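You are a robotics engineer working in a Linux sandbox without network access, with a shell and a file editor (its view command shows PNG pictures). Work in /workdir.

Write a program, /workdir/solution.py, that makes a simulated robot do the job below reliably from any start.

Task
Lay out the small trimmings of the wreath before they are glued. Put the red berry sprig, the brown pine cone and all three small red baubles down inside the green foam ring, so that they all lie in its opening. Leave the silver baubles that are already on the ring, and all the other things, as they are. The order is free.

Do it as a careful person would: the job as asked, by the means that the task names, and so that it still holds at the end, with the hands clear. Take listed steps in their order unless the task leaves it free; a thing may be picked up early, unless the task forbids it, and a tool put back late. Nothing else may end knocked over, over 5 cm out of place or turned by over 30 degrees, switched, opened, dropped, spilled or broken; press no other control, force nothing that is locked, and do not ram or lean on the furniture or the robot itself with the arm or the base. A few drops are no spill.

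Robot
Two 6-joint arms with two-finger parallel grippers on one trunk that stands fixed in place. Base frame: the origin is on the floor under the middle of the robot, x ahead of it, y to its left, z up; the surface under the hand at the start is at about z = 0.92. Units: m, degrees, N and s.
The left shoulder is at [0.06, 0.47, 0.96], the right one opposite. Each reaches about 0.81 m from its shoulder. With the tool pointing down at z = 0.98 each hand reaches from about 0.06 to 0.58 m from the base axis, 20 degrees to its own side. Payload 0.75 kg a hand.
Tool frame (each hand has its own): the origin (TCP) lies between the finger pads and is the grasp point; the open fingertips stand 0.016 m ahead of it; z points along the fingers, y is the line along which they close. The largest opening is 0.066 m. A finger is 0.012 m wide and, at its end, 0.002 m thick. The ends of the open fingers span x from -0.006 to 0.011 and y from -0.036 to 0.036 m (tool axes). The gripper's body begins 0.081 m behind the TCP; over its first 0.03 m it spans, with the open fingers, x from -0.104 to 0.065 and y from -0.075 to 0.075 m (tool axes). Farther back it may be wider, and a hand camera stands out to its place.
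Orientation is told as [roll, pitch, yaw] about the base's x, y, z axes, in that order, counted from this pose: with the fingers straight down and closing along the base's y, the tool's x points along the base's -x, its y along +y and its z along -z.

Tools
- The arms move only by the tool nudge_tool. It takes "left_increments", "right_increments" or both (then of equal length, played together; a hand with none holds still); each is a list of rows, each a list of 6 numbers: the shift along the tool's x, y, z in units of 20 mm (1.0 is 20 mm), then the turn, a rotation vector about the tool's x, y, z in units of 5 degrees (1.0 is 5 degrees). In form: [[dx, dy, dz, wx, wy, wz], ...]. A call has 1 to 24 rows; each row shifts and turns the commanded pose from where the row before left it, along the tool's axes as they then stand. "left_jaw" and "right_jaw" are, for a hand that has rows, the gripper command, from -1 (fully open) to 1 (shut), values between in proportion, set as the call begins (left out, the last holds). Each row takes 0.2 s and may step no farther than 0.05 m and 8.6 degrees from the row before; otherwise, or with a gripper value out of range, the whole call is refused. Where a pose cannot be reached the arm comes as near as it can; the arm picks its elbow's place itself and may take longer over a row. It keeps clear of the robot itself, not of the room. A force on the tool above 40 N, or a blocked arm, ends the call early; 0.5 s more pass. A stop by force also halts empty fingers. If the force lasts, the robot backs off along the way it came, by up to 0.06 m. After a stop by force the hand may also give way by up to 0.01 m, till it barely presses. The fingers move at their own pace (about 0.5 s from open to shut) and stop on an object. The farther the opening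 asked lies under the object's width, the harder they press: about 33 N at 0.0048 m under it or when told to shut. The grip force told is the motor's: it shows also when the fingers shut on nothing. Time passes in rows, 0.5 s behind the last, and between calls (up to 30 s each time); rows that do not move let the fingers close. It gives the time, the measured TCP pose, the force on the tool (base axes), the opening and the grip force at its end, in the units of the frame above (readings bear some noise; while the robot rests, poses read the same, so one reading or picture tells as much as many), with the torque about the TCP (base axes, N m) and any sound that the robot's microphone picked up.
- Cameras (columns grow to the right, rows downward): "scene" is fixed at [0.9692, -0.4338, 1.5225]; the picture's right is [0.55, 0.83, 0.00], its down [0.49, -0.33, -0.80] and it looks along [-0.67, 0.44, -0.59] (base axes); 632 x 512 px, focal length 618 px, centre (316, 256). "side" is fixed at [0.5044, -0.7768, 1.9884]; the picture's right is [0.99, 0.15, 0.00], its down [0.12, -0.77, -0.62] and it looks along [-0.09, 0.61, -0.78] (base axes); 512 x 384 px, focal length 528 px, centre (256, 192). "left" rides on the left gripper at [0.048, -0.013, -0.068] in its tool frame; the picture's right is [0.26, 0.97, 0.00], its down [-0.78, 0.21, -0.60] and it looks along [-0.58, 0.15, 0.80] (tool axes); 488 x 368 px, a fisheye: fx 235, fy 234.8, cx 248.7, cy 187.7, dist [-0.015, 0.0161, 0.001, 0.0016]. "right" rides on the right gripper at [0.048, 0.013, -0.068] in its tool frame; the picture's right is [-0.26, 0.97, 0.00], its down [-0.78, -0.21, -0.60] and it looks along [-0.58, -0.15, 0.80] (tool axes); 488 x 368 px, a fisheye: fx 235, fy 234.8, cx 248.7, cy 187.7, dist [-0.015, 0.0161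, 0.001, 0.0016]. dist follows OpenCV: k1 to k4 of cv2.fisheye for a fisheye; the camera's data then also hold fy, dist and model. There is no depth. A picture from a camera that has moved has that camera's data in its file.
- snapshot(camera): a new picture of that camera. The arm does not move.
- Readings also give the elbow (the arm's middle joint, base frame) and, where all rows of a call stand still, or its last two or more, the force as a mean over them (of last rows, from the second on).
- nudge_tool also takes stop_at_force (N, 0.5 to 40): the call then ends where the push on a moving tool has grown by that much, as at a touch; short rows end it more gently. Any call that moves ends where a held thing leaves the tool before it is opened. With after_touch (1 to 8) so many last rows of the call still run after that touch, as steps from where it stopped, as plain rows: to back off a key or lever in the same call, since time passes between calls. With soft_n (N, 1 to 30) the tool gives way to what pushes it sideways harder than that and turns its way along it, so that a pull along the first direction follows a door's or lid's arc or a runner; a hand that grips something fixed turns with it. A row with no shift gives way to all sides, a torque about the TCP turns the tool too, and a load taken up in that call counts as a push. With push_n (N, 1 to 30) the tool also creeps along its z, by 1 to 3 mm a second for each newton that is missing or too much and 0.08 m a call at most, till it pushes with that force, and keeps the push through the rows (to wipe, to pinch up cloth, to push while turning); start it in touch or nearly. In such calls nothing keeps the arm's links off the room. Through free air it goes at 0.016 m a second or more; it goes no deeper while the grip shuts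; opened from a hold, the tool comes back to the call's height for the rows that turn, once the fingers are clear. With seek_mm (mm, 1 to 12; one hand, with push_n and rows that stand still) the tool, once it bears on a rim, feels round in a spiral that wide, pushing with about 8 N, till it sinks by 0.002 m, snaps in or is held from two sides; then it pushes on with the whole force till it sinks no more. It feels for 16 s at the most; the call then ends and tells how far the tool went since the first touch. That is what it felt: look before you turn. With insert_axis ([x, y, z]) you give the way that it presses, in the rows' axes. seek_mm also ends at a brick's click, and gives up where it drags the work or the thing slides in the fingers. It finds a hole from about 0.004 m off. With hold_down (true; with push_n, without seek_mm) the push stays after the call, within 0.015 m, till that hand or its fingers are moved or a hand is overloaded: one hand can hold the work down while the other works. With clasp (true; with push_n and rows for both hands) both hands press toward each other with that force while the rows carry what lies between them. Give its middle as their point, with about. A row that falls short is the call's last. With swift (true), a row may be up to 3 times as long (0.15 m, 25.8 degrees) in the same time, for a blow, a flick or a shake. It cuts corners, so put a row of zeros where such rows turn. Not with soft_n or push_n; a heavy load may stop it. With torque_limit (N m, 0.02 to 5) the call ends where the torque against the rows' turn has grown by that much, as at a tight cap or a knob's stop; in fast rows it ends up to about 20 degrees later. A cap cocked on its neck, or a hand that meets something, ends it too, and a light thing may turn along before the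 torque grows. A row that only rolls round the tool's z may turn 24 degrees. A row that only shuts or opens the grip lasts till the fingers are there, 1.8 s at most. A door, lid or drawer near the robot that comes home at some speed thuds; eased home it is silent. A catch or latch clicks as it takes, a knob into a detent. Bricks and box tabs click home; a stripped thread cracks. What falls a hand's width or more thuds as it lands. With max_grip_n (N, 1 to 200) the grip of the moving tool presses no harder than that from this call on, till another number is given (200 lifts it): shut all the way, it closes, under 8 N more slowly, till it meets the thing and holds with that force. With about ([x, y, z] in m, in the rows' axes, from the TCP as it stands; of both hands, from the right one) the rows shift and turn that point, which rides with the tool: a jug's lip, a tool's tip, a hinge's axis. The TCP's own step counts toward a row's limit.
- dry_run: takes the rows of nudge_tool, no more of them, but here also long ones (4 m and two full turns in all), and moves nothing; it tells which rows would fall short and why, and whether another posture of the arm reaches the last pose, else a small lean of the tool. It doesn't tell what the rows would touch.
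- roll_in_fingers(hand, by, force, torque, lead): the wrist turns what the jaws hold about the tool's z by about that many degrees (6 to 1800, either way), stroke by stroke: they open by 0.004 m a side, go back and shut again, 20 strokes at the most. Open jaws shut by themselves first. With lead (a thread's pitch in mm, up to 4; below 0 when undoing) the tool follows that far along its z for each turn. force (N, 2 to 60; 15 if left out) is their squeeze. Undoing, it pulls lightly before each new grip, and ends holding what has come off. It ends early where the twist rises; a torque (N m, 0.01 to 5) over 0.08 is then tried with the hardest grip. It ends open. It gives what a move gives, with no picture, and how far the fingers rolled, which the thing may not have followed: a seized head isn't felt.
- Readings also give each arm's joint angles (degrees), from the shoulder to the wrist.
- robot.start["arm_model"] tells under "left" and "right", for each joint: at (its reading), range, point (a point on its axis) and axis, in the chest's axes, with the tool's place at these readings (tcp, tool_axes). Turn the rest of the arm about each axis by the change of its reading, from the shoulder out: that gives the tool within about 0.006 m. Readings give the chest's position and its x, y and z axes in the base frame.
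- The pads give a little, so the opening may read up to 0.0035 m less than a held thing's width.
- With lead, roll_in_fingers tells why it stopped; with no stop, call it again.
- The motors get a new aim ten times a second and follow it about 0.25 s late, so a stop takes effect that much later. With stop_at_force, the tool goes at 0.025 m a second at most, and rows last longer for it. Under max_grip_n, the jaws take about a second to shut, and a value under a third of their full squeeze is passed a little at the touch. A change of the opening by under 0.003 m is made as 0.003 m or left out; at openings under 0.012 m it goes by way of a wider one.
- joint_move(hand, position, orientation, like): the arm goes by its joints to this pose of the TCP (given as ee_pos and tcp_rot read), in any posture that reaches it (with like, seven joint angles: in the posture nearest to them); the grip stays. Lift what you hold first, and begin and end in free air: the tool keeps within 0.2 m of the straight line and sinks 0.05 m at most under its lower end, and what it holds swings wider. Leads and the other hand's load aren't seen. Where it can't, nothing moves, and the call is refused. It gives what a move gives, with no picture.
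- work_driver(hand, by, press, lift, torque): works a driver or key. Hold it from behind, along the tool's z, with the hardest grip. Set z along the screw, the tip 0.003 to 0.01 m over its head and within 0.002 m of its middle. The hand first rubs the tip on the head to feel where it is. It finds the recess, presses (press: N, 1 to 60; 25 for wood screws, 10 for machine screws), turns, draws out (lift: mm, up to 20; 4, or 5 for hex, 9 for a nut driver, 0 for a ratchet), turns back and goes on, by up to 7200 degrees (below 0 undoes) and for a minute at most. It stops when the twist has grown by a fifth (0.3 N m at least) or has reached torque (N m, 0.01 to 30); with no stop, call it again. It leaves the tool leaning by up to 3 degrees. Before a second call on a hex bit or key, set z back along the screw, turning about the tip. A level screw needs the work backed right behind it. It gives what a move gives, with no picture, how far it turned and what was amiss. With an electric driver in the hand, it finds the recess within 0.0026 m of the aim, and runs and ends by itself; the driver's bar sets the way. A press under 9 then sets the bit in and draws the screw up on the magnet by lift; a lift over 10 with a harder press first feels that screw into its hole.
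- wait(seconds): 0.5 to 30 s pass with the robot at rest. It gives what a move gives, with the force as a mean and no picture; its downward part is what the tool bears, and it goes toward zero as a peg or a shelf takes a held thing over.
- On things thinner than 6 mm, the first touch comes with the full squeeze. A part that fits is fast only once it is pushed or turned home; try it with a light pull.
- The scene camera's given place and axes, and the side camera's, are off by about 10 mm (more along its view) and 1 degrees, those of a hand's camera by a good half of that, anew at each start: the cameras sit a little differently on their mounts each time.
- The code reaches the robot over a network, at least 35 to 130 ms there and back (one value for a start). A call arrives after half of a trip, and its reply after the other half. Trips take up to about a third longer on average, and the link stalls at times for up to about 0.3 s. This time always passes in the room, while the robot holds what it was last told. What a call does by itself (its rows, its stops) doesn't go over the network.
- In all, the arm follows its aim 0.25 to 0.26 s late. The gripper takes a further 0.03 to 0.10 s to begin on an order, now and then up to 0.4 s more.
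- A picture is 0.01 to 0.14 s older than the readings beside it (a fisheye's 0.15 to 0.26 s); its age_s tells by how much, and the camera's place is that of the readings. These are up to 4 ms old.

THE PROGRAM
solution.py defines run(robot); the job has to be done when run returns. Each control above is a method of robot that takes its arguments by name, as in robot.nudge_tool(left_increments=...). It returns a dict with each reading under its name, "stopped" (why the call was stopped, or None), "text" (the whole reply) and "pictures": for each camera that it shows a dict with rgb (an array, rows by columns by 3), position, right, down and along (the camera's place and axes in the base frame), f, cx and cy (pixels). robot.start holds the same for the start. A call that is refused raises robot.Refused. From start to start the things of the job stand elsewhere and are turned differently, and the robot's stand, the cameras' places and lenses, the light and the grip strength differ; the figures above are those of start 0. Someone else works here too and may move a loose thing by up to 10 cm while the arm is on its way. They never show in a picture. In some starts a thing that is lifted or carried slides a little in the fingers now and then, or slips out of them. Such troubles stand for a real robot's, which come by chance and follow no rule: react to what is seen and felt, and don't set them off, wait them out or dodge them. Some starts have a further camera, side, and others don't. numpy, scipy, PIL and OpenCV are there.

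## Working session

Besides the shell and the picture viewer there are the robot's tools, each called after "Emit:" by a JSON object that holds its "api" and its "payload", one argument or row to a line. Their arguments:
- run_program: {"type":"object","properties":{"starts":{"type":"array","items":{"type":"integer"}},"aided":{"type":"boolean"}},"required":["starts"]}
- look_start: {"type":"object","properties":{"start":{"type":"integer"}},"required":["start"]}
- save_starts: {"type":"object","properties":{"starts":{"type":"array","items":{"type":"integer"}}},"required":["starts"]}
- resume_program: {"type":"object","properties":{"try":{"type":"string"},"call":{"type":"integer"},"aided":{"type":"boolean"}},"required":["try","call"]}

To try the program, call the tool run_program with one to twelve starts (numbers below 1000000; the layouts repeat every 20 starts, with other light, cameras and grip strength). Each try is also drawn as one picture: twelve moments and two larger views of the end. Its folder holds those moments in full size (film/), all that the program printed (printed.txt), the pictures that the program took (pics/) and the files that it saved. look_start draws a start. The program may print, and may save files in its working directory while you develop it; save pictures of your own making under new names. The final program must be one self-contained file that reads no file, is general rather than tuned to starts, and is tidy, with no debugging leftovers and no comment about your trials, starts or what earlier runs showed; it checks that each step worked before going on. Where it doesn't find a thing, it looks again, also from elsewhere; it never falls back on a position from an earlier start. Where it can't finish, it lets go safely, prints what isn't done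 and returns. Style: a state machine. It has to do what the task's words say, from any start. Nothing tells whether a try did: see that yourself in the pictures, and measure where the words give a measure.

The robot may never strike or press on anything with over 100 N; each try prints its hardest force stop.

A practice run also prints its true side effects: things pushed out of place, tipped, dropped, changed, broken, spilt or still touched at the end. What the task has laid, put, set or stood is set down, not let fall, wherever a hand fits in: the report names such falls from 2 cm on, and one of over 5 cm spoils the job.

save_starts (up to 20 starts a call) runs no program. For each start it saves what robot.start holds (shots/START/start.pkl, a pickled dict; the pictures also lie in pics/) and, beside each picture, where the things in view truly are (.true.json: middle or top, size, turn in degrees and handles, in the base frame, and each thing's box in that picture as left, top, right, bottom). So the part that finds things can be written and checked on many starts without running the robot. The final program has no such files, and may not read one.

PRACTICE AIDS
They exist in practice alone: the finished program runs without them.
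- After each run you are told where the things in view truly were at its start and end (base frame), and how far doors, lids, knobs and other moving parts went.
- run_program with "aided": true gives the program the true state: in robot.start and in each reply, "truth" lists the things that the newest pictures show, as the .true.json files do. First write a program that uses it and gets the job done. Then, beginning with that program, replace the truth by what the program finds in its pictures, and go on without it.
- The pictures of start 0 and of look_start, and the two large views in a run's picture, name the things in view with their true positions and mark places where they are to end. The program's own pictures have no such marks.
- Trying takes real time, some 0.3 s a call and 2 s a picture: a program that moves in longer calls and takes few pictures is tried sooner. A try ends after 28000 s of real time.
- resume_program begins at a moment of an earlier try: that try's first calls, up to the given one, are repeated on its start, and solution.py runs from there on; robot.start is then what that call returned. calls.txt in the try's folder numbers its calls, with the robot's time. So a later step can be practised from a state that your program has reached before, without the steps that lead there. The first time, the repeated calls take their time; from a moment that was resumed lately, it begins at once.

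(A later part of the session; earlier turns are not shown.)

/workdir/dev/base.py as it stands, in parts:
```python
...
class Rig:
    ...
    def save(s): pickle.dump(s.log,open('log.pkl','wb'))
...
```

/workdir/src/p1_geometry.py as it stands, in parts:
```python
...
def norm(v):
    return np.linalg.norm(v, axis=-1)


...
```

Emit:
{"api": "run_program", "payload": {
  "starts": [145,246,347,453,557,658,740,854,948,1041]
}}

```text
start 145: the program ran to its end; ended at 623 s after 249 calls; force stops 0; side effects: none; picture: runs/016_start145/film.png
truly, at the start (base frame, m): berry pick middle [0.387, 0.441, 0.932], turned -179.0 degrees; foam wreath ring middle [0.447, 0.158, 0.936], turned 90.0 degrees; wired pine cone middle [0.342, -0.182, 0.942], turned 134.0 degrees; small matt bauble middle [0.32, -0.06, 0.941], turned 90.0 degrees; small matt bauble middle [0.377, 0.376, 0.941], turned -125.0 degrees; small matt bauble middle [0.471, -0.198, 0.941], turned -171.0 degrees; large glitter bauble middle [0.391, -0.518, 0.978], turned -41.0 degrees; large shiny bauble middle [0.391, -0.41, 0.978], turned -155.0 degrees; large matt bauble middle [0.358, 0.079, 0.982], turned -6.0 degrees; large matt bauble middle [0.391, -0.301, 0.978], turned 90.0 degrees; divided bauble box middle [0.445, -0.41, 0.945], turned 90.0 degrees; medium glitter bauble middle [0.5, -0.519, 0.97], turned -57.0 degrees; medium shiny gold bauble middle [0.5, -0.41, 0.97], turned -172.0 degrees; large matt bauble middle [0.546, 0.277, 0.995], turned 51.0 degrees; medium matt bauble middle [0.5, -0.302, 0.97], turned 74.0 degrees; hot glue stick middle [0.598, -0.478, 0.923], turned 4.0 degrees
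truly, at the end (base frame, m): berry pick middle [0.379, 0.199, 0.932], turned 60.0 degrees; foam wreath ring middle [0.447, 0.158, 0.936], turned 90.0 degrees; wired pine cone middle [0.448, 0.156, 0.942], turned 89.0 degrees; small matt bauble middle [0.533, 0.161, 0.941], turned 135.0 degrees; small matt bauble middle [0.442, 0.241, 0.938], turned -57.0 degrees; small matt bauble middle [0.484, 0.086, 0.941], turned 99.0 degrees; large shiny bauble middle [0.391, -0.41, 0.978], turned -155.0 degrees; large matt bauble middle [0.391, -0.301, 0.978], turned 90.0 degrees; large glitter bauble middle [0.391, -0.518, 0.978], turned -41.0 degrees; divided bauble box middle [0.445, -0.41, 0.945], turned 90.0 degrees; medium shiny gold bauble middle [0.5, -0.41, 0.97], turned -172.0 degrees; medium matt bauble middle [0.5, -0.302, 0.97], turned 74.0 degrees; medium glitter bauble middle [0.5, -0.519, 0.97], turned -57.0 degrees; large matt bauble middle [0.546, 0.277, 0.995], turned 51.0 degrees; large matt bauble middle [0.358, 0.079, 0.982], turned -6.0 degrees; hot glue stick middle [0.529, 0.424, 0.923], turned -92.0 degrees
truly, parts that move: bauble hook turns from -118 (shut) to 118 (open) degrees: 65.2 at the start, 65.2 to 118 on the way, 118 at the end; bauble hook turns from -118 (shut) to 118 (open) degrees: 82.1 at the start, 82.1 to 82.1 on the way, 82.1 at the end; bauble hook turns from -118 (shut) to 118 (open) degrees: 118 at the start, 118 to 118 on the way, 118 at the end; bauble hook turns from -118 (shut) to 118 (open) degrees: 118 at the start, 118 to 118 on the way, 118 at the end; bauble hook turns from -118 (shut) to 118 (open) degrees: 118 at the start, 118 to 118 on the way, 118 at the end; bauble hook turns from -118 (shut) to 118 (open) degrees: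 65.2 at the start, 65.2 to 65.2 on the way, 65.2 at the end
Done: all five trimmings lie inside the ring.
A red bauble left the fingers on the way.

start 246: the program ran to its end; ended at 408 s after 164 calls; force stops 0; side effects: none; picture: runs/016_start246/film.png
truly, at the start (base frame, m): berry pick middle [0.402, 0.315, 0.932], turned 91.0 degrees; foam wreath ring middle [0.447, 0.058, 0.936], turned 90.0 degrees; wired pine cone middle [0.392, -0.282, 0.942], turned 98.0 degrees; small matt bauble middle [0.32, -0.16, 0.941], turned 90.0 degrees; small matt bauble middle [0.35, 0.26, 0.941], turned 90.0 degrees; small matt bauble middle [0.464, -0.24, 0.941], turned 142.0 degrees; large matt bauble middle [0.358, -0.021, 0.982], turned -6.0 degrees; large matt bauble middle [0.546, 0.177, 0.995], turned 51.0 degrees; large matt bauble middle [0.391, -0.401, 0.978], turned 90.0 degrees; bauble hook middle [0.512, -0.405, 1.009], turned to 118.0 degrees (shut -118.0, open 118.0); hooked medium shiny bauble middle [0.594, -0.066, 0.958], turned -168.0 degrees; medium matt bauble middle [0.5, -0.402, 0.97], turned 74.0 degrees; hot glue stick middle [0.542, 0.282, 0.923], turned -85.0 degrees; hot glue stick middle [0.566, 0.268, 0.923], turned -84.0 degrees; hot glue stick middle [0.529, 0.324, 0.923], turned -92.0 degrees; large shiny bauble middle [0.391, -0.51, 0.978], turned -155.0 degrees
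truly, at the end (base frame, m): berry pick middle [0.386, 0.116, 0.932], turned 48.0 degrees; foam wreath ring middle [0.447, 0.058, 0.936], turned 90.0 degrees; wired pine cone middle [0.522, 0.042, 0.94], turned -127.0 degrees; small matt bauble middle [0.468, 0.14, 0.941], turned 135.0 degrees; small matt bauble middle [0.444, 0.068, 0.941], turned 0.0 degrees; small matt bauble middle [0.47, -0.032, 0.941], turned -143.0 degrees; large matt bauble middle [0.391, -0.401, 0.978], turned 90.0 degrees; large shiny bauble middle [0.391, -0.51, 0.978], turned -155.0 degrees; bauble hook middle [0.512, -0.405, 1.009], turned to 118.0 degrees (shut -118.0, open 118.0); large glitter bauble middle [0.391, -0.618, 0.978], turned -41.0 degrees; divided bauble box middle [0.445, -0.51, 0.945], turned 90.0 degrees; medium matt bauble middle [0.5, -0.402, 0.97], turned 74.0 degrees; medium shiny gold bauble middle [0.5, -0.51, 0.97], turned -172.0 degrees; medium glitter bauble middle [0.5, -0.619, 0.97], turned -57.0 degrees; hot glue stick middle [0.529, 0.324, 0.923], turned -92.0 degrees; hot glue stick middle [0.542, 0.282, 0.923], turned -85.0 degrees
truly, parts that move: bauble hook turns from -118 (shut) to 118 (open) degrees: 118 at the start, 82.1 to 118 on the way, 118 at the end; bauble hook turns from -118 (shut) to 118 (open) degrees: 118 at the start, 118 to 118 on the way, 118 at the end; bauble hook turns from -118 (shut) to 118 (open) degrees: 118 at the start, 118 to 118 on the way, 118 at the end; bauble hook turns from -118 (shut) to 118 (open) degrees: 118 at the start, 118 to 118 on the way, 118 at the end; bauble hook turns from -118 (shut) to 118 (open) degrees: 82.1 at the start, 82.1 to 82.1 on the way, 82.1 at the end
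Done: all five trimmings lie inside the ring.

start 347: the program ran to its end; ended at 508 s after 214 calls; force stops 0; side effects: none; picture: runs/016_start347/film.png
truly, at the start (base frame, m): berry pick middle [0.441, 0.326, 0.932], turned 90.0 degrees; foam wreath ring middle [0.497, 0.058, 0.936], turned 90.0 degrees; wired pine cone middle [0.476, -0.179, 0.942], turned -37.0 degrees; small matt bauble middle [0.37, -0.16, 0.941], turned 90.0 degrees; small matt bauble middle [0.4, 0.26, 0.941], turned 90.0 degrees; small matt bauble middle [0.643, -0.222, 0.941], turned -40.0 degrees; large matt bauble middle [0.408, -0.021, 0.982], turned -6.0 degrees; large matt bauble middle [0.596, 0.178, 0.995], turned 51.0 degrees; large matt bauble middle [0.441, -0.401, 0.978], turned 90.0 degrees; hooked medium shiny bauble middle [0.644, -0.066, 0.958], turned -168.0 degrees; hot glue stick middle [0.592, 0.282, 0.923], turned -85.0 degrees; hot glue stick middle [0.579, 0.324, 0.923], turned -92.0 degrees; hot glue stick middle [0.616, 0.268, 0.923], turned -84.0 degrees; medium matt bauble middle [0.55, -0.401, 0.97], turned 74.0 degrees
truly, at the end (base frame, m): berry pick middle [0.514, 0.132, 0.932], turned -14.0 degrees; foam wreath ring middle [0.497, 0.058, 0.936], turned 90.0 degrees; wired pine cone middle [0.554, 0.015, 0.941], turned -119.0 degrees; small matt bauble middle [0.484, 0.065, 0.941], turned 45.0 degrees; small matt bauble middle [0.426, 0.107, 0.941], turned -30.0 degrees; small matt bauble middle [0.401, 0.061, 0.941], turned -100.0 degrees; large matt bauble middle [0.441, -0.401, 0.978], turned 90.0 degrees; large shiny bauble middle [0.441, -0.51, 0.978], turned -155.0 degrees; large glitter bauble middle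 [0.441, -0.618, 0.978], turned -41.0 degrees; divided bauble box middle [0.495, -0.51, 0.945], turned 90.0 degrees; medium matt bauble middle [0.55, -0.401, 0.97], turned 74.0 degrees; medium shiny gold bauble middle [0.55, -0.51, 0.97], turned -172.0 degrees
truly, parts that move: bauble hook turns from -118 (shut) to 118 (open) degrees: 118 at the start, 118 to 118 on the way, 118 at the end; bauble hook turns from -118 (shut) to 118 (open) degrees: 118 at the start, 118 to 118 on the way, 118 at the end; bauble hook turns from -118 (shut) to 118 (open) degrees: 118 at the start, 82.1 to 118 on the way, 118 at the end; bauble hook turns from -118 (shut) to 118 (open) degrees: 82.1 at the start, 82.1 to 82.1 on the way, 82.1 at the end
Done: all five trimmings lie inside the ring.

start 453: the program ran to its end; ended at 485 s after 198 calls; force stops 0; side effects: none; picture: runs/016_start453/film.png
truly, at the start (base frame, m): berry pick middle [0.391, 0.376, 0.932], turned 90.0 degrees; foam wreath ring middle [0.447, 0.108, 0.936], turned 90.0 degrees; wired pine cone middle [0.416, -0.144, 0.942], turned 41.0 degrees; small matt bauble middle [0.32, -0.11, 0.941], turned 90.0 degrees; small matt bauble middle [0.444, 0.381, 0.941], turned 174.0 degrees; small matt bauble middle [0.56, -0.185, 0.941], turned 3.0 degrees; large shiny bauble middle [0.391, -0.46, 0.978], turned -155.0 degrees; large glitter bauble middle [0.391, -0.568, 0.978], turned -41.0 degrees; large matt bauble middle [0.391, -0.351, 0.978], turned 90.0 degrees; large matt bauble middle [0.358, 0.029, 0.982], turned -6.0 degrees; divided bauble box middle [0.445, -0.46, 0.945], turned 90.0 degrees; medium shiny gold bauble middle [0.5, -0.46, 0.97], turned -172.0 degrees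; large matt bauble middle [0.546, 0.227, 0.995], turned 51.0 degrees; medium glitter bauble middle [0.5, -0.569, 0.97], turned -57.0 degrees; medium matt bauble middle [0.5, -0.352, 0.97], turned 74.0 degrees; hot glue stick middle [0.542, 0.332, 0.923], turned -85.0 degrees
truly, at the end (base frame, m): berry pick middle [0.431, 0.103, 0.932], turned -94.0 degrees; foam wreath ring middle [0.447, 0.108, 0.936], turned 90.0 degrees; wired pine cone middle [0.515, 0.096, 0.942], turned 56.0 degrees; small matt bauble middle [0.458, 0.192, 0.941], turned 150.0 degrees; small matt bauble middle [0.4, 0.181, 0.941], turned -156.0 degrees; small matt bauble middle [0.363, 0.133, 0.941], turned -57.0 degrees; large matt bauble middle [0.391, -0.351, 0.978], turned 90.0 degrees; large shiny bauble middle [0.391, -0.46, 0.978], turned -155.0 degrees; large glitter bauble middle [0.391, -0.568, 0.978], turned -41.0 degrees; divided bauble box middle [0.445, -0.46, 0.945], turned 90.0 degrees; medium matt bauble middle [0.5, -0.352, 0.97], turned 74.0 degrees; medium shiny gold bauble middle [0.5, -0.46, 0.97], turned -172.0 degrees; medium glitter bauble middle [0.5, -0.569, 0.97], turned -57.0 degrees; hot glue stick middle [0.529, 0.374, 0.923], turned -92.0 degrees; large matt bauble middle [0.546, 0.227, 0.995], turned 51.0 degrees; hot glue stick middle [0.542, 0.332, 0.923], turned -85.0 degrees
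truly, parts that move: bauble hook turns from -118 (shut) to 118 (open) degrees: 65.2 at the start, 65.2 to 118 on the way, 118 at the end; bauble hook turns from -118 (shut) to 118 (open) degrees: 118 at the start, 118 to 118 on the way, 118 at the end; bauble hook turns from -118 (shut) to 118 (open) degrees: 118 at the start, 118 to 118 on the way, 118 at the end; bauble hook turns from -118 (shut) to 118 (open) degrees: 82.1 at the start, 82.1 to 82.1 on the way, 82.1 at the end; bauble hook turns from -118 (shut) to 118 (open) degrees: 118 at the start, 118 to 118 on the way, 118 at the end
Done: all five trimmings lie inside the ring.

start 557: the program ran to its end; ended at 404 s after 174 calls; force stops 0; side effects: none; picture: runs/016_start557/film.png
truly, at the start (base frame, m): berry pick middle [0.491, 0.226, 0.932], turned 90.0 degrees; foam wreath ring middle [0.547, -0.042, 0.936], turned 90.0 degrees; wired pine cone middle [0.579, -0.274, 0.942], turned -103.0 degrees; small matt bauble middle [0.42, -0.26, 0.941], turned 90.0 degrees; small matt bauble middle [0.45, 0.16, 0.941], turned 90.0 degrees; small matt bauble middle [0.716, -0.283, 0.941], turned 14.0 degrees; large matt bauble middle [0.458, -0.121, 0.982], turned -6.0 degrees; large matt bauble middle [0.646, 0.077, 0.995], turned 51.0 degrees; large matt bauble middle [0.491, -0.501, 0.978], turned 90.0 degrees; hot glue stick middle [0.642, 0.182, 0.923], turned -85.0 degrees; hot glue stick middle [0.629, 0.224, 0.923], turned -92.0 degrees; hooked medium shiny bauble middle [0.694, -0.166, 0.958], turned -168.0 degrees
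truly, at the end (base frame, m): berry pick middle [0.48, -0.03, 0.932], turned 139.0 degrees; foam wreath ring middle [0.547, -0.042, 0.936], turned 90.0 degrees; wired pine cone middle [0.494, 0.004, 0.94], turned -132.0 degrees; small matt bauble middle [0.616, -0.095, 0.941], turned 106.0 degrees; small matt bauble middle [0.544, -0.023, 0.941], turned 45.0 degrees; small matt bauble middle [0.64, -0.047, 0.941], turned 28.0 degrees; large matt bauble middle [0.491, -0.501, 0.978], turned 90.0 degrees; large shiny bauble middle [0.491, -0.61, 0.978], turned -155.0 degrees; large matt bauble middle [0.458, -0.121, 0.982], turned -6.0 degrees
truly, parts that move: bauble hook turns from -118 (shut) to 118 (open) degrees: 118 at the start, 118 to 118 on the way, 118 at the end; bauble hook turns from -118 (shut) to 118 (open) degrees: 118 at the start, 118 to 118 on the way, 118 at the end; bauble hook turns from -118 (shut) to 118 (open) degrees: 118 at the start, 82.1 to 118 on the way, 118 at the end
Done: all five trimmings lie inside the ring.

start 658: the program ran to its end; ended at 472 s after 193 calls; force stops 1, the hardest at 40 N; side effects: none; picture: runs/016_start658/film.png
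truly, at the start (base frame, m): berry pick middle [0.441, 0.326, 0.932], turned 90.0 degrees; foam wreath ring middle [0.497, 0.058, 0.936], turned 90.0 degrees; wired pine cone middle [0.496, -0.186, 0.942], turned 146.0 degrees; small matt bauble middle [0.37, -0.16, 0.941], turned 90.0 degrees; small matt bauble middle [0.385, 0.343, 0.941], turned 93.0 degrees; small matt bauble middle [0.544, -0.292, 0.941], turned 69.0 degrees; large matt bauble middle [0.408, -0.021, 0.982], turned -6.0 degrees; large matt bauble middle [0.441, -0.401, 0.978], turned 90.0 degrees; large matt bauble middle [0.596, 0.177, 0.995], turned 51.0 degrees; hooked medium shiny bauble middle [0.644, -0.066, 0.958], turned -168.0 degrees; medium matt bauble middle [0.55, -0.402, 0.97], turned 74.0 degrees; hot glue stick middle [0.592, 0.282, 0.923], turned -85.0 degrees; hot glue stick middle [0.579, 0.324, 0.923], turned -92.0 degrees; hot glue stick middle [0.616, 0.268, 0.923], turned -84.0 degrees
truly, at the end (base frame, m): berry pick middle [0.503, 0.125, 0.932], turned -30.0 degrees; foam wreath ring middle [0.497, 0.058, 0.936], turned 90.0 degrees; wired pine cone middle [0.561, 0.022, 0.942], turned -146.0 degrees; small matt bauble middle [0.487, 0.067, 0.941], turned 45.0 degrees; small matt bauble middle [0.426, 0.092, 0.941], turned 48.0 degrees; small matt bauble middle [0.523, -0.043, 0.941], turned -157.0 degrees; large matt bauble middle [0.441, -0.401, 0.978], turned 90.0 degrees; large shiny bauble middle [0.441, -0.51, 0.978], turned -155.0 degrees; large glitter bauble middle [0.441, -0.618, 0.978], turned -41.0 degrees; divided bauble box middle [0.495, -0.51, 0.945], turned 90.0 degrees; medium matt bauble middle [0.55, -0.402, 0.97], turned 74.0 degrees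; medium shiny gold bauble middle [0.55, -0.51, 0.97], turned -172.0 degrees; medium glitter bauble middle [0.55, -0.619, 0.97], turned -57.0 degrees
truly, parts that move: bauble hook turns from -118 (shut) to 118 (open) degrees: 118 at the start, 118 to 118 on the way, 118 at the end; bauble hook turns from -118 (shut) to 118 (open) degrees: 118 at the start, 118 to 118 on the way, 118 at the end; bauble hook turns from -118 (shut) to 118 (open) degrees: 118 at the start, 118 to 118 on the way, 118 at the end; bauble hook turns from -118 (shut) to 118 (open) degrees: 82.1 at the start, 82.1 to 82.1 on the way, 82.1 at the end
Done: all five trimmings lie inside the ring.

start 740: the program ran to its end; ended at 860 s after 325 calls; force stops 0; side effects: none; picture: runs/016_start740/film.png
truly, at the start (base frame, m): berry pick middle [0.444, 0.296, 0.932], turned 141.0 degrees; foam wreath ring middle [0.497, 0.008, 0.936], turned 90.0 degrees; wired pine cone middle [0.46, -0.301, 0.942], turned 130.0 degrees; small matt bauble middle [0.37, -0.21, 0.941], turned 90.0 degrees; small matt bauble middle [0.4, 0.21, 0.941], turned 90.0 degrees; small matt bauble middle [0.535, -0.285, 0.941], turned 8.0 degrees; large matt bauble middle [0.408, -0.071, 0.982], turned -6.0 degrees; large matt bauble middle [0.596, 0.128, 0.995], turned 51.0 degrees; large matt bauble middle [0.441, -0.451, 0.978], turned 90.0 degrees; hooked medium shiny bauble middle [0.644, -0.116, 0.958], turned -168.0 degrees; medium matt bauble middle [0.55, -0.451, 0.97], turned 74.0 degrees; hot glue stick middle [0.592, 0.232, 0.923], turned -85.0 degrees; hot glue stick middle [0.579, 0.274, 0.923], turned -92.0 degrees; hot glue stick middle [0.616, 0.218, 0.923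], turned -84.0 degrees; large shiny bauble middle [0.441, -0.56, 0.978], turned -155.0 degrees
truly, at the end (base frame, m): berry pick middle [0.497, 0.086, 0.932], turned -29.0 degrees; foam wreath ring middle [0.497, 0.008, 0.936], turned 90.0 degrees; wired pine cone middle [0.559, -0.055, 0.942], turned -141.0 degrees; small matt bauble middle [0.577, 0.012, 0.941], turned 106.0 degrees; small matt bauble middle [0.458, 0.026, 0.941], turned 60.0 degrees; small matt bauble middle [0.411, 0.049, 0.941], turned 98.0 degrees; large matt bauble middle [0.441, -0.451, 0.978], turned 90.0 degrees; large shiny bauble middle [0.441, -0.56, 0.978], turned -155.0 degrees; medium matt bauble middle [0.55, -0.451, 0.97], turned 74.0 degrees; divided bauble box middle [0.495, -0.56, 0.945], turned 90.0 degrees; large glitter bauble middle [0.441, -0.668, 0.978], turned -41.0 degrees; medium shiny gold bauble middle [0.55, -0.56, 0.97], turned -172.0 degrees; large matt bauble middle [0.408, -0.071, 0.982], turned -6.0 degrees
truly, parts that move: bauble hook turns from -118 (shut) to 118 (open) degrees: 118 at the start, 118 to 118 on the way, 118 at the end; bauble hook turns from -118 (shut) to 118 (open) degrees: 118 at the start, 118 to 118 on the way, 118 at the end; bauble hook turns from -118 (shut) to 118 (open) degrees: 118 at the start, 118 to 118 on the way, 118 at the end
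Done: all five trimmings lie inside the ring.

start 854: the program ran to its end; ended at 434 s after 188 calls; force stops 0; side effects: none; picture: runs/016_start854/film.png
truly, at the start (base frame, m): berry pick middle [0.491, 0.226, 0.932], turned 90.0 degrees; foam wreath ring middle [0.547, -0.042, 0.936], turned 90.0 degrees; wired pine cone middle [0.632, -0.296, 0.942], turned -155.0 degrees; small matt bauble middle [0.42, -0.26, 0.941], turned 90.0 degrees; small matt bauble middle [0.45, 0.16, 0.941], turned 90.0 degrees; small matt bauble middle [0.582, -0.387, 0.941], turned -103.0 degrees; large matt bauble middle [0.458, -0.121, 0.982], turned -6.0 degrees
truly, at the end (base frame, m): berry pick middle [0.56, 0.031, 0.932], turned 150.0 degrees; foam wreath ring middle [0.547, -0.042, 0.936], turned 90.0 degrees; wired pine cone middle [0.599, -0.114, 0.942], turned -137.0 degrees; small matt bauble middle [0.619, -0.047, 0.941], turned 119.0 degrees; small matt bauble middle [0.463, 0.018, 0.941], turned 30.0 degrees; small matt bauble middle [0.501, -0.028, 0.941], turned -71.0 degrees; large matt bauble middle [0.491, -0.501, 0.978], turned 90.0 degrees; large shiny bauble middle [0.491, -0.61, 0.978], turned -155.0 degrees; large matt bauble middle [0.458, -0.121, 0.982], turned -6.0 degrees; medium matt bauble middle [0.6, -0.501, 0.97], turned 74.0 degrees
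truly, parts that move: bauble hook turns from -118 (shut) to 118 (open) degrees: 118 at the start, 118 to 118 on the way, 118 at the end; bauble hook turns from -118 (shut) to 118 (open) degrees: 118 at the start, 118 to 118 on the way, 118 at the end; bauble hook turns from -118 (shut) to 118 (open) degrees: 118 at the start, 82.1 to 118 on the way, 118 at the end
Done: all five trimmings lie inside the ring.

start 948: the program ran to its end; ended at 394 s after 163 calls; force stops 0; side effects: none; picture: runs/016_start948/film.png
truly, at the start (base frame, m): berry pick middle [0.391, 0.226, 0.932], turned 90.0 degrees; foam wreath ring middle [0.447, -0.042, 0.936], turned 90.0 degrees; wired pine cone middle [0.454, -0.294, 0.942], turned -161.0 degrees; small matt bauble middle [0.32, -0.26, 0.941], turned 90.0 degrees; small matt bauble middle [0.35, 0.16, 0.941], turned 90.0 degrees; small matt bauble middle [0.552, -0.272, 0.941], turned -88.0 degrees; large matt bauble middle [0.358, -0.121, 0.982], turned -6.0 degrees; large matt bauble middle [0.391, -0.501, 0.978], turned 90.0 degrees; hooked medium shiny bauble middle [0.594, -0.166, 0.958], turned -168.0 degrees; medium matt bauble middle [0.5, -0.502, 0.97], turned 74.0 degrees; hot glue stick middle [0.529, 0.224, 0.923], turned -92.0 degrees; large matt bauble middle [0.546, 0.077, 0.995], turned 51.0 degrees; hot glue stick middle [0.542, 0.182, 0.923], turned -85.0 degrees; large shiny bauble middle [0.391, -0.61, 0.978], turned -155.0 degrees
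truly, at the end (base frame, m): berry pick middle [0.437, -0.055, 0.932], turned 93.0 degrees; foam wreath ring middle [0.447, -0.042, 0.936], turned 90.0 degrees; wired pine cone middle [0.514, -0.055, 0.942], turned -137.0 degrees; small matt bauble middle [0.422, 0.047, 0.941], turned 120.0 degrees; small matt bauble middle [0.365, 0.0, 0.941], turned 30.0 degrees; small matt bauble middle [0.494, -0.119, 0.941], turned 17.0 degrees; large matt bauble middle [0.391, -0.501, 0.978], turned 90.0 degrees; large shiny bauble middle [0.391, -0.61, 0.978], turned -155.0 degrees; medium matt bauble middle [0.5, -0.502, 0.97], turned 74.0 degrees; large matt bauble middle [0.358, -0.121, 0.982], turned -6.0 degrees; divided bauble box middle [0.445, -0.61, 0.945], turned 90.0 degrees; medium shiny gold bauble middle [0.5, -0.61, 0.97], turned -172.0 degrees; large glitter bauble middle [0.391, -0.718, 0.978], turned -41.0 degrees; hot glue stick middle [0.529, 0.224, 0.923], turned -92.0 degrees
truly, parts that move: bauble hook turns from -118 (shut) to 118 (open) degrees: 118 at the start, 118 to 118 on the way, 118 at the end; bauble hook turns from -118 (shut) to 118 (open) degrees: 118 at the start, 118 to 118 on the way, 118 at the end; bauble hook turns from -118 (shut) to 118 (open) degrees: 118 at the start, 118 to 118 on the way, 118 at the end
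Done: all five trimmings lie inside the ring.

start 1041: the program ran to its end; ended at 414 s after 163 calls; force stops 0; side effects: none; picture: runs/016_start1041/film.png
truly, at the start (base frame, m): berry pick middle [0.396, 0.236, 0.932], turned -172.0 degrees; foam wreath ring middle [0.447, -0.042, 0.936], turned 90.0 degrees; wired pine cone middle [0.333, -0.361, 0.942], turned 62.0 degrees; small matt bauble middle [0.32, -0.26, 0.941], turned 90.0 degrees; small matt bauble middle [0.35, 0.16, 0.941], turned 90.0 degrees; small matt bauble middle [0.456, -0.391, 0.941], turned 70.0 degrees; large matt bauble middle [0.358, -0.121, 0.982], turned -6.0 degrees; large matt bauble middle [0.391, -0.501, 0.978], turned 90.0 degrees; hooked medium shiny bauble middle [0.594, -0.166, 0.958], turned -168.0 degrees; medium matt bauble middle [0.5, -0.502, 0.97], turned 74.0 degrees; hot glue stick middle [0.529, 0.224, 0.923], turned -92.0 degrees; large matt bauble middle [0.546, 0.077, 0.995], turned 51.0 degrees; hot glue stick middle [0.542, 0.182, 0.923], turned -85.0 degrees; large shiny bauble middle [0.391, -0.61, 0.978], turned -155.0 degrees
truly, at the end (base frame, m): berry pick middle [0.392, 0.024, 0.932], turned 44.0 degrees; foam wreath ring middle [0.447, -0.042, 0.936], turned 90.0 degrees; wired pine cone middle [0.519, -0.086, 0.942], turned 46.0 degrees; small matt bauble middle [0.51, -0.024, 0.941], turned 121.0 degrees; small matt bauble middle [0.424, -0.034, 0.941], turned 150.0 degrees; small matt bauble middle [0.461, 0.034, 0.941], turned 146.0 degrees; large matt bauble middle [0.391, -0.501, 0.978], turned 90.0 degrees; large shiny bauble middle [0.391, -0.61, 0.978], turned -155.0 degrees; medium matt bauble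 middle [0.5, -0.502, 0.97], turned 74.0 degrees; large matt bauble middle [0.358, -0.121, 0.982], turned -6.0 degrees; divided bauble box middle [0.445, -0.61, 0.945], turned 90.0 degrees; medium shiny gold bauble middle [0.5, -0.61, 0.97], turned -172.0 degrees; large glitter bauble middle [0.391, -0.718, 0.978], turned -41.0 degrees; hot glue stick middle [0.529, 0.224, 0.923], turned -92.0 degrees
truly, parts that move: bauble hook turns from -118 (shut) to 118 (open) degrees: 118 at the start, 118 to 118 on the way, 118 at the end; bauble hook turns from -118 (shut) to 118 (open) degrees: 118 at the start, 118 to 118 on the way, 118 at the end; bauble hook turns from -118 (shut) to 118 (open) degrees: 118 at the start, 118 to 118 on the way, 118 at the end
Done: all five trimmings lie inside the ring.
```

```bash
cd /workdir && cat > dev/ends.py <<'E'
import sys,glob,re,numpy as np
from PIL import Image,ImageDraw
ims=[]
for d in sys.argv[1:]:
    f=sorted(glob.glob(d+'/film/*.png'))[-1]; im=Image.open(f).convert('RGB'); w,h=im.size
    im=im.crop((int(w*.42),int(h*.30),w,int(h*.88))).resize((330,268)); ImageDraw.Draw(im).text((4,4),d.split('start')[-1],fill=(255,255,0)); ims.append(im)
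W=4; out=Image.new('RGB',(330*W,268*((len(ims)+W-1)//W)))
for i,im in enumerate(ims): out.paste(im,(330*(i%W),268*(i//W)))
out.save('/workdir/dev/a.png')
E
python3 dev/ends.py runs/016_*; python3 - <<'E'
import numpy as np
R={145:((.447,.158),(.379,.199,60),(.448,.156,89),[(.533,.161),(.442,.241),(.484,.086)]),
246:((.447,.058),(.386,.116,48),(.522,.042,-127),[(.468,.14),(.444,.068),(.47,-.032)]),
347:((.497,.058),(.514,.132,-14),(.554,.015,-119),[(.484,.065),(.426,.107),(.401,.061)]),
453:((.447,.108),(.431,.103,-94),(.515,.096,56),[(.458,.192),(.4,.181),(.363,.133)]),
557:((.547,-.042),(.48,-.03,139),(.494,.004,-132),[(.616,-.095),(.544,-.023),(.64,-.047)]),
658:((.497,.058),(.503,.125,-30),(.561,.022,-146),[(.487,.067),(.426,.092),(.523,-.043)]),
740:((.497,.008),(.497,.086,-29),(.559,-.055,-141),[(.577,.012),(.458,.026),(.411,.049)]),
854:((.547,-.042),(.56,.031,150),(.599,-.114,-137),[(.619,-.047),(.463,.018),(.501,-.028)]),
948:((.447,-.042),(.437,-.055,93),(.514,-.055,-137),[(.422,.047),(.365,0),(.494,-.119)]),
1041:((.447,-.042),(.392,.024,44),(.519,-.086,46),[(.51,-.024),(.424,-.034),(.461,.034)])}
for s,(c,sp,co,bs) in R.items():
    c=np.array(c); e=lambda t,h:max(np.linalg.norm(np.array(t[:2])+k*h*np.array([np.cos(np.radians(t[2])),np.sin(np.radians(t[2]))])-c) for k in(-1,1))
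    print(s,'farthest point: sprig %.3f cone %.3f bauble %.3f (opening 0.145)'%(e(sp,.065),e(co,.045),max(np.linalg.norm(np.array(b)-c) for b in bs)+.0175))
E
ls runs/016_start740/pics | sed 's/\.png//' | grep -v json | tr '\n' ' '
```

```text
145 farthest point: sprig 0.104 cone 0.047 bauble 0.104 (opening 0.145)
246 farthest point: sprig 0.108 cone 0.104 bauble 0.110 (opening 0.145)
347 farthest point: sprig 0.101 cone 0.090 bauble 0.114 (opening 0.145)
453 farthest point: sprig 0.073 cone 0.097 bauble 0.105 (opening 0.145)
557 farthest point: sprig 0.128 cone 0.084 bauble 0.111 (opening 0.145)
658 farthest point: sprig 0.111 cone 0.102 bauble 0.122 (opening 0.145)
740 farthest point: sprig 0.123 cone 0.103 bauble 0.113 (opening 0.145)
854 farthest point: sprig 0.114 cone 0.104 bauble 0.121 (opening 0.145)
948 farthest point: sprig 0.078 cone 0.101 bauble 0.110 (opening 0.145)
1041 farthest point: sprig 0.111 cone 0.104 bauble 0.095 (opening 0.145)
000_left 000_right 000_scene 000_side 007_scene 008_side 010_left 013_left 017_left 019_left 023_right 026_right 030_right 032_right 036_scene 037_left 039_left 048_scene 059_left 063_scene 064_right 066_right 074_scene 089_right 093_scene 094_left 096_left 109_scene 110_side 112_left 114_left 118_left 120_left 123_right 126_right 129_right 131_right 135_scene 136_left 138_left 149_scene 150_side 152_left 154_left 157_left 160_left 163_right 165_right 169_right 171_right 175_scene 176_left 178_left 190_scene 191_side 193_left 195_left 198_left 200_left 204_right 206_right 209_right 211_right 216_scene 217_left 219_left 226_scene 235_left 239_scene 240_left 242_left 249_scene 261_left 264_scene 265_side 267_left 269_left 272_left 274_left 277_right 279_right 283_right 285_right 289_scene 290_right 292_right 300_scene 313_right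 317_scene 318_right 320_right 327_scene 337_right 339_scene 340_side 342_left 344_left 347_left 349_left 352_right 354_right 357_right 360_right 
```

View /workdir/dev/a.png

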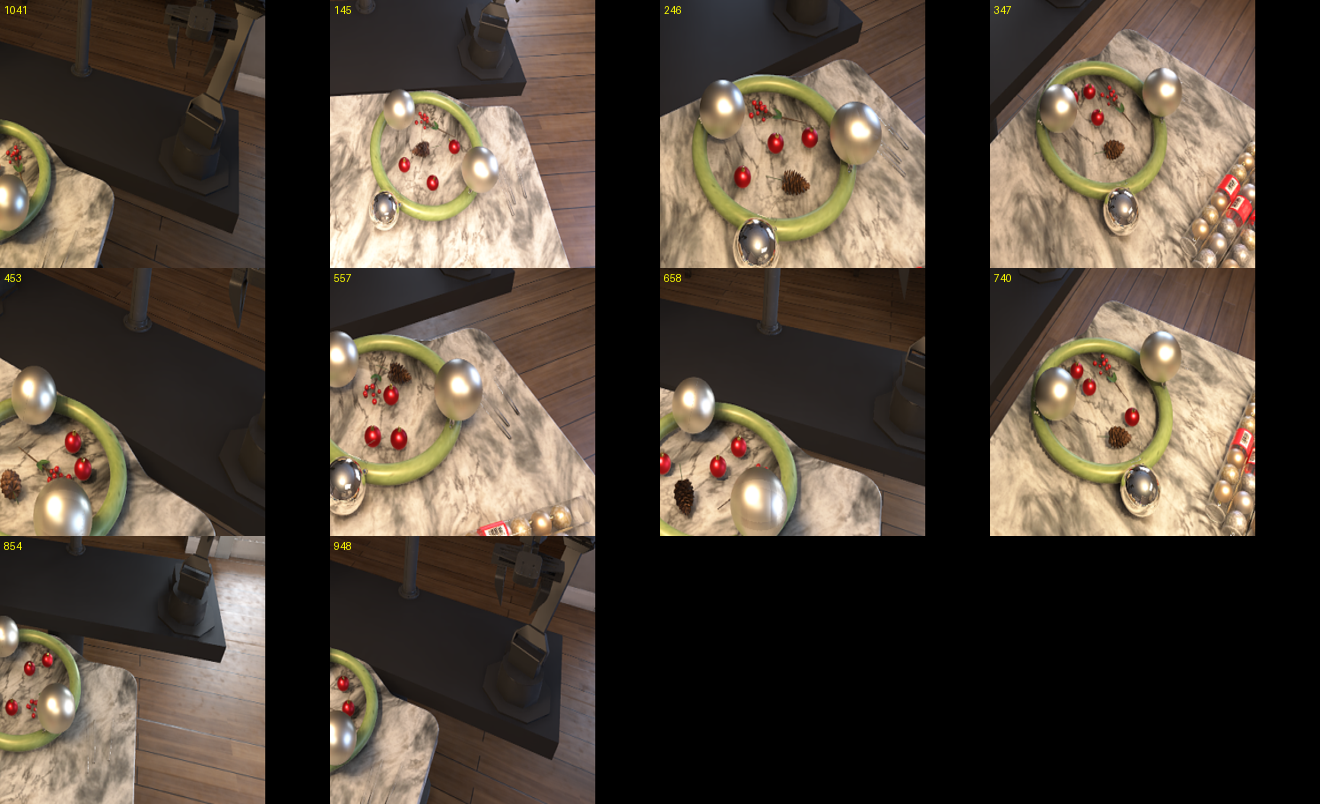

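```bash
cd /workdir && cmp solution.py dev/clean_v1.py && echo same && wc -l solution.py && grep -nE "open\(|pickle|imwrite|truth|\.save|debug|DEBUG|start [0-9]|trial|earlier run" solution.py | head; ls; ls -d */016* 016* 2>/dev/null | head -20
```

```text
same
1671 solution.py
326:    def contrast(trials):
327:        point, normal = edge_of(trials)
330:    def misfit(trial, found):
331:        point, normal = edge_of(trial)
build.sh
dev
pics
runs
shots
solution.py
src
start0
runs/016_start1041
runs/016_start145
runs/016_start246
runs/016_start347
runs/016_start453
runs/016_start557
runs/016_start658
runs/016_start740
runs/016_start854
runs/016_start948
```

```bash
cd /workdir && for s in 658 740; do echo == $s; ls runs/016_start$s; cat runs/016_start$s/printed.txt | head -30; wc -l runs/016_start$s/calls.txt; done; grep -n -i "stop" runs/016_start658/calls.txt | head; sed -n 1,8p runs/016_start658/calls.txt
```

```text
== 658
calls.txt
film
film.png
pics
printed.txt
solution.py
Done: all five trimmings lie inside the ring.
193 runs/016_start658/calls.txt
== 740
calls.txt
film
film.png
pics
printed.txt
solution.py
Done: all five trimmings lie inside the ring.
325 runs/016_start740/calls.txt
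1 3.8 s nudge_tool
2 7.9 s nudge_tool
3 8.0 s snapshot
4 8.2 s snapshot
5 11.9 s nudge_tool
6 12.1 s snapshot
7 16.1 s nudge_tool
8 16.3 s snapshot
```

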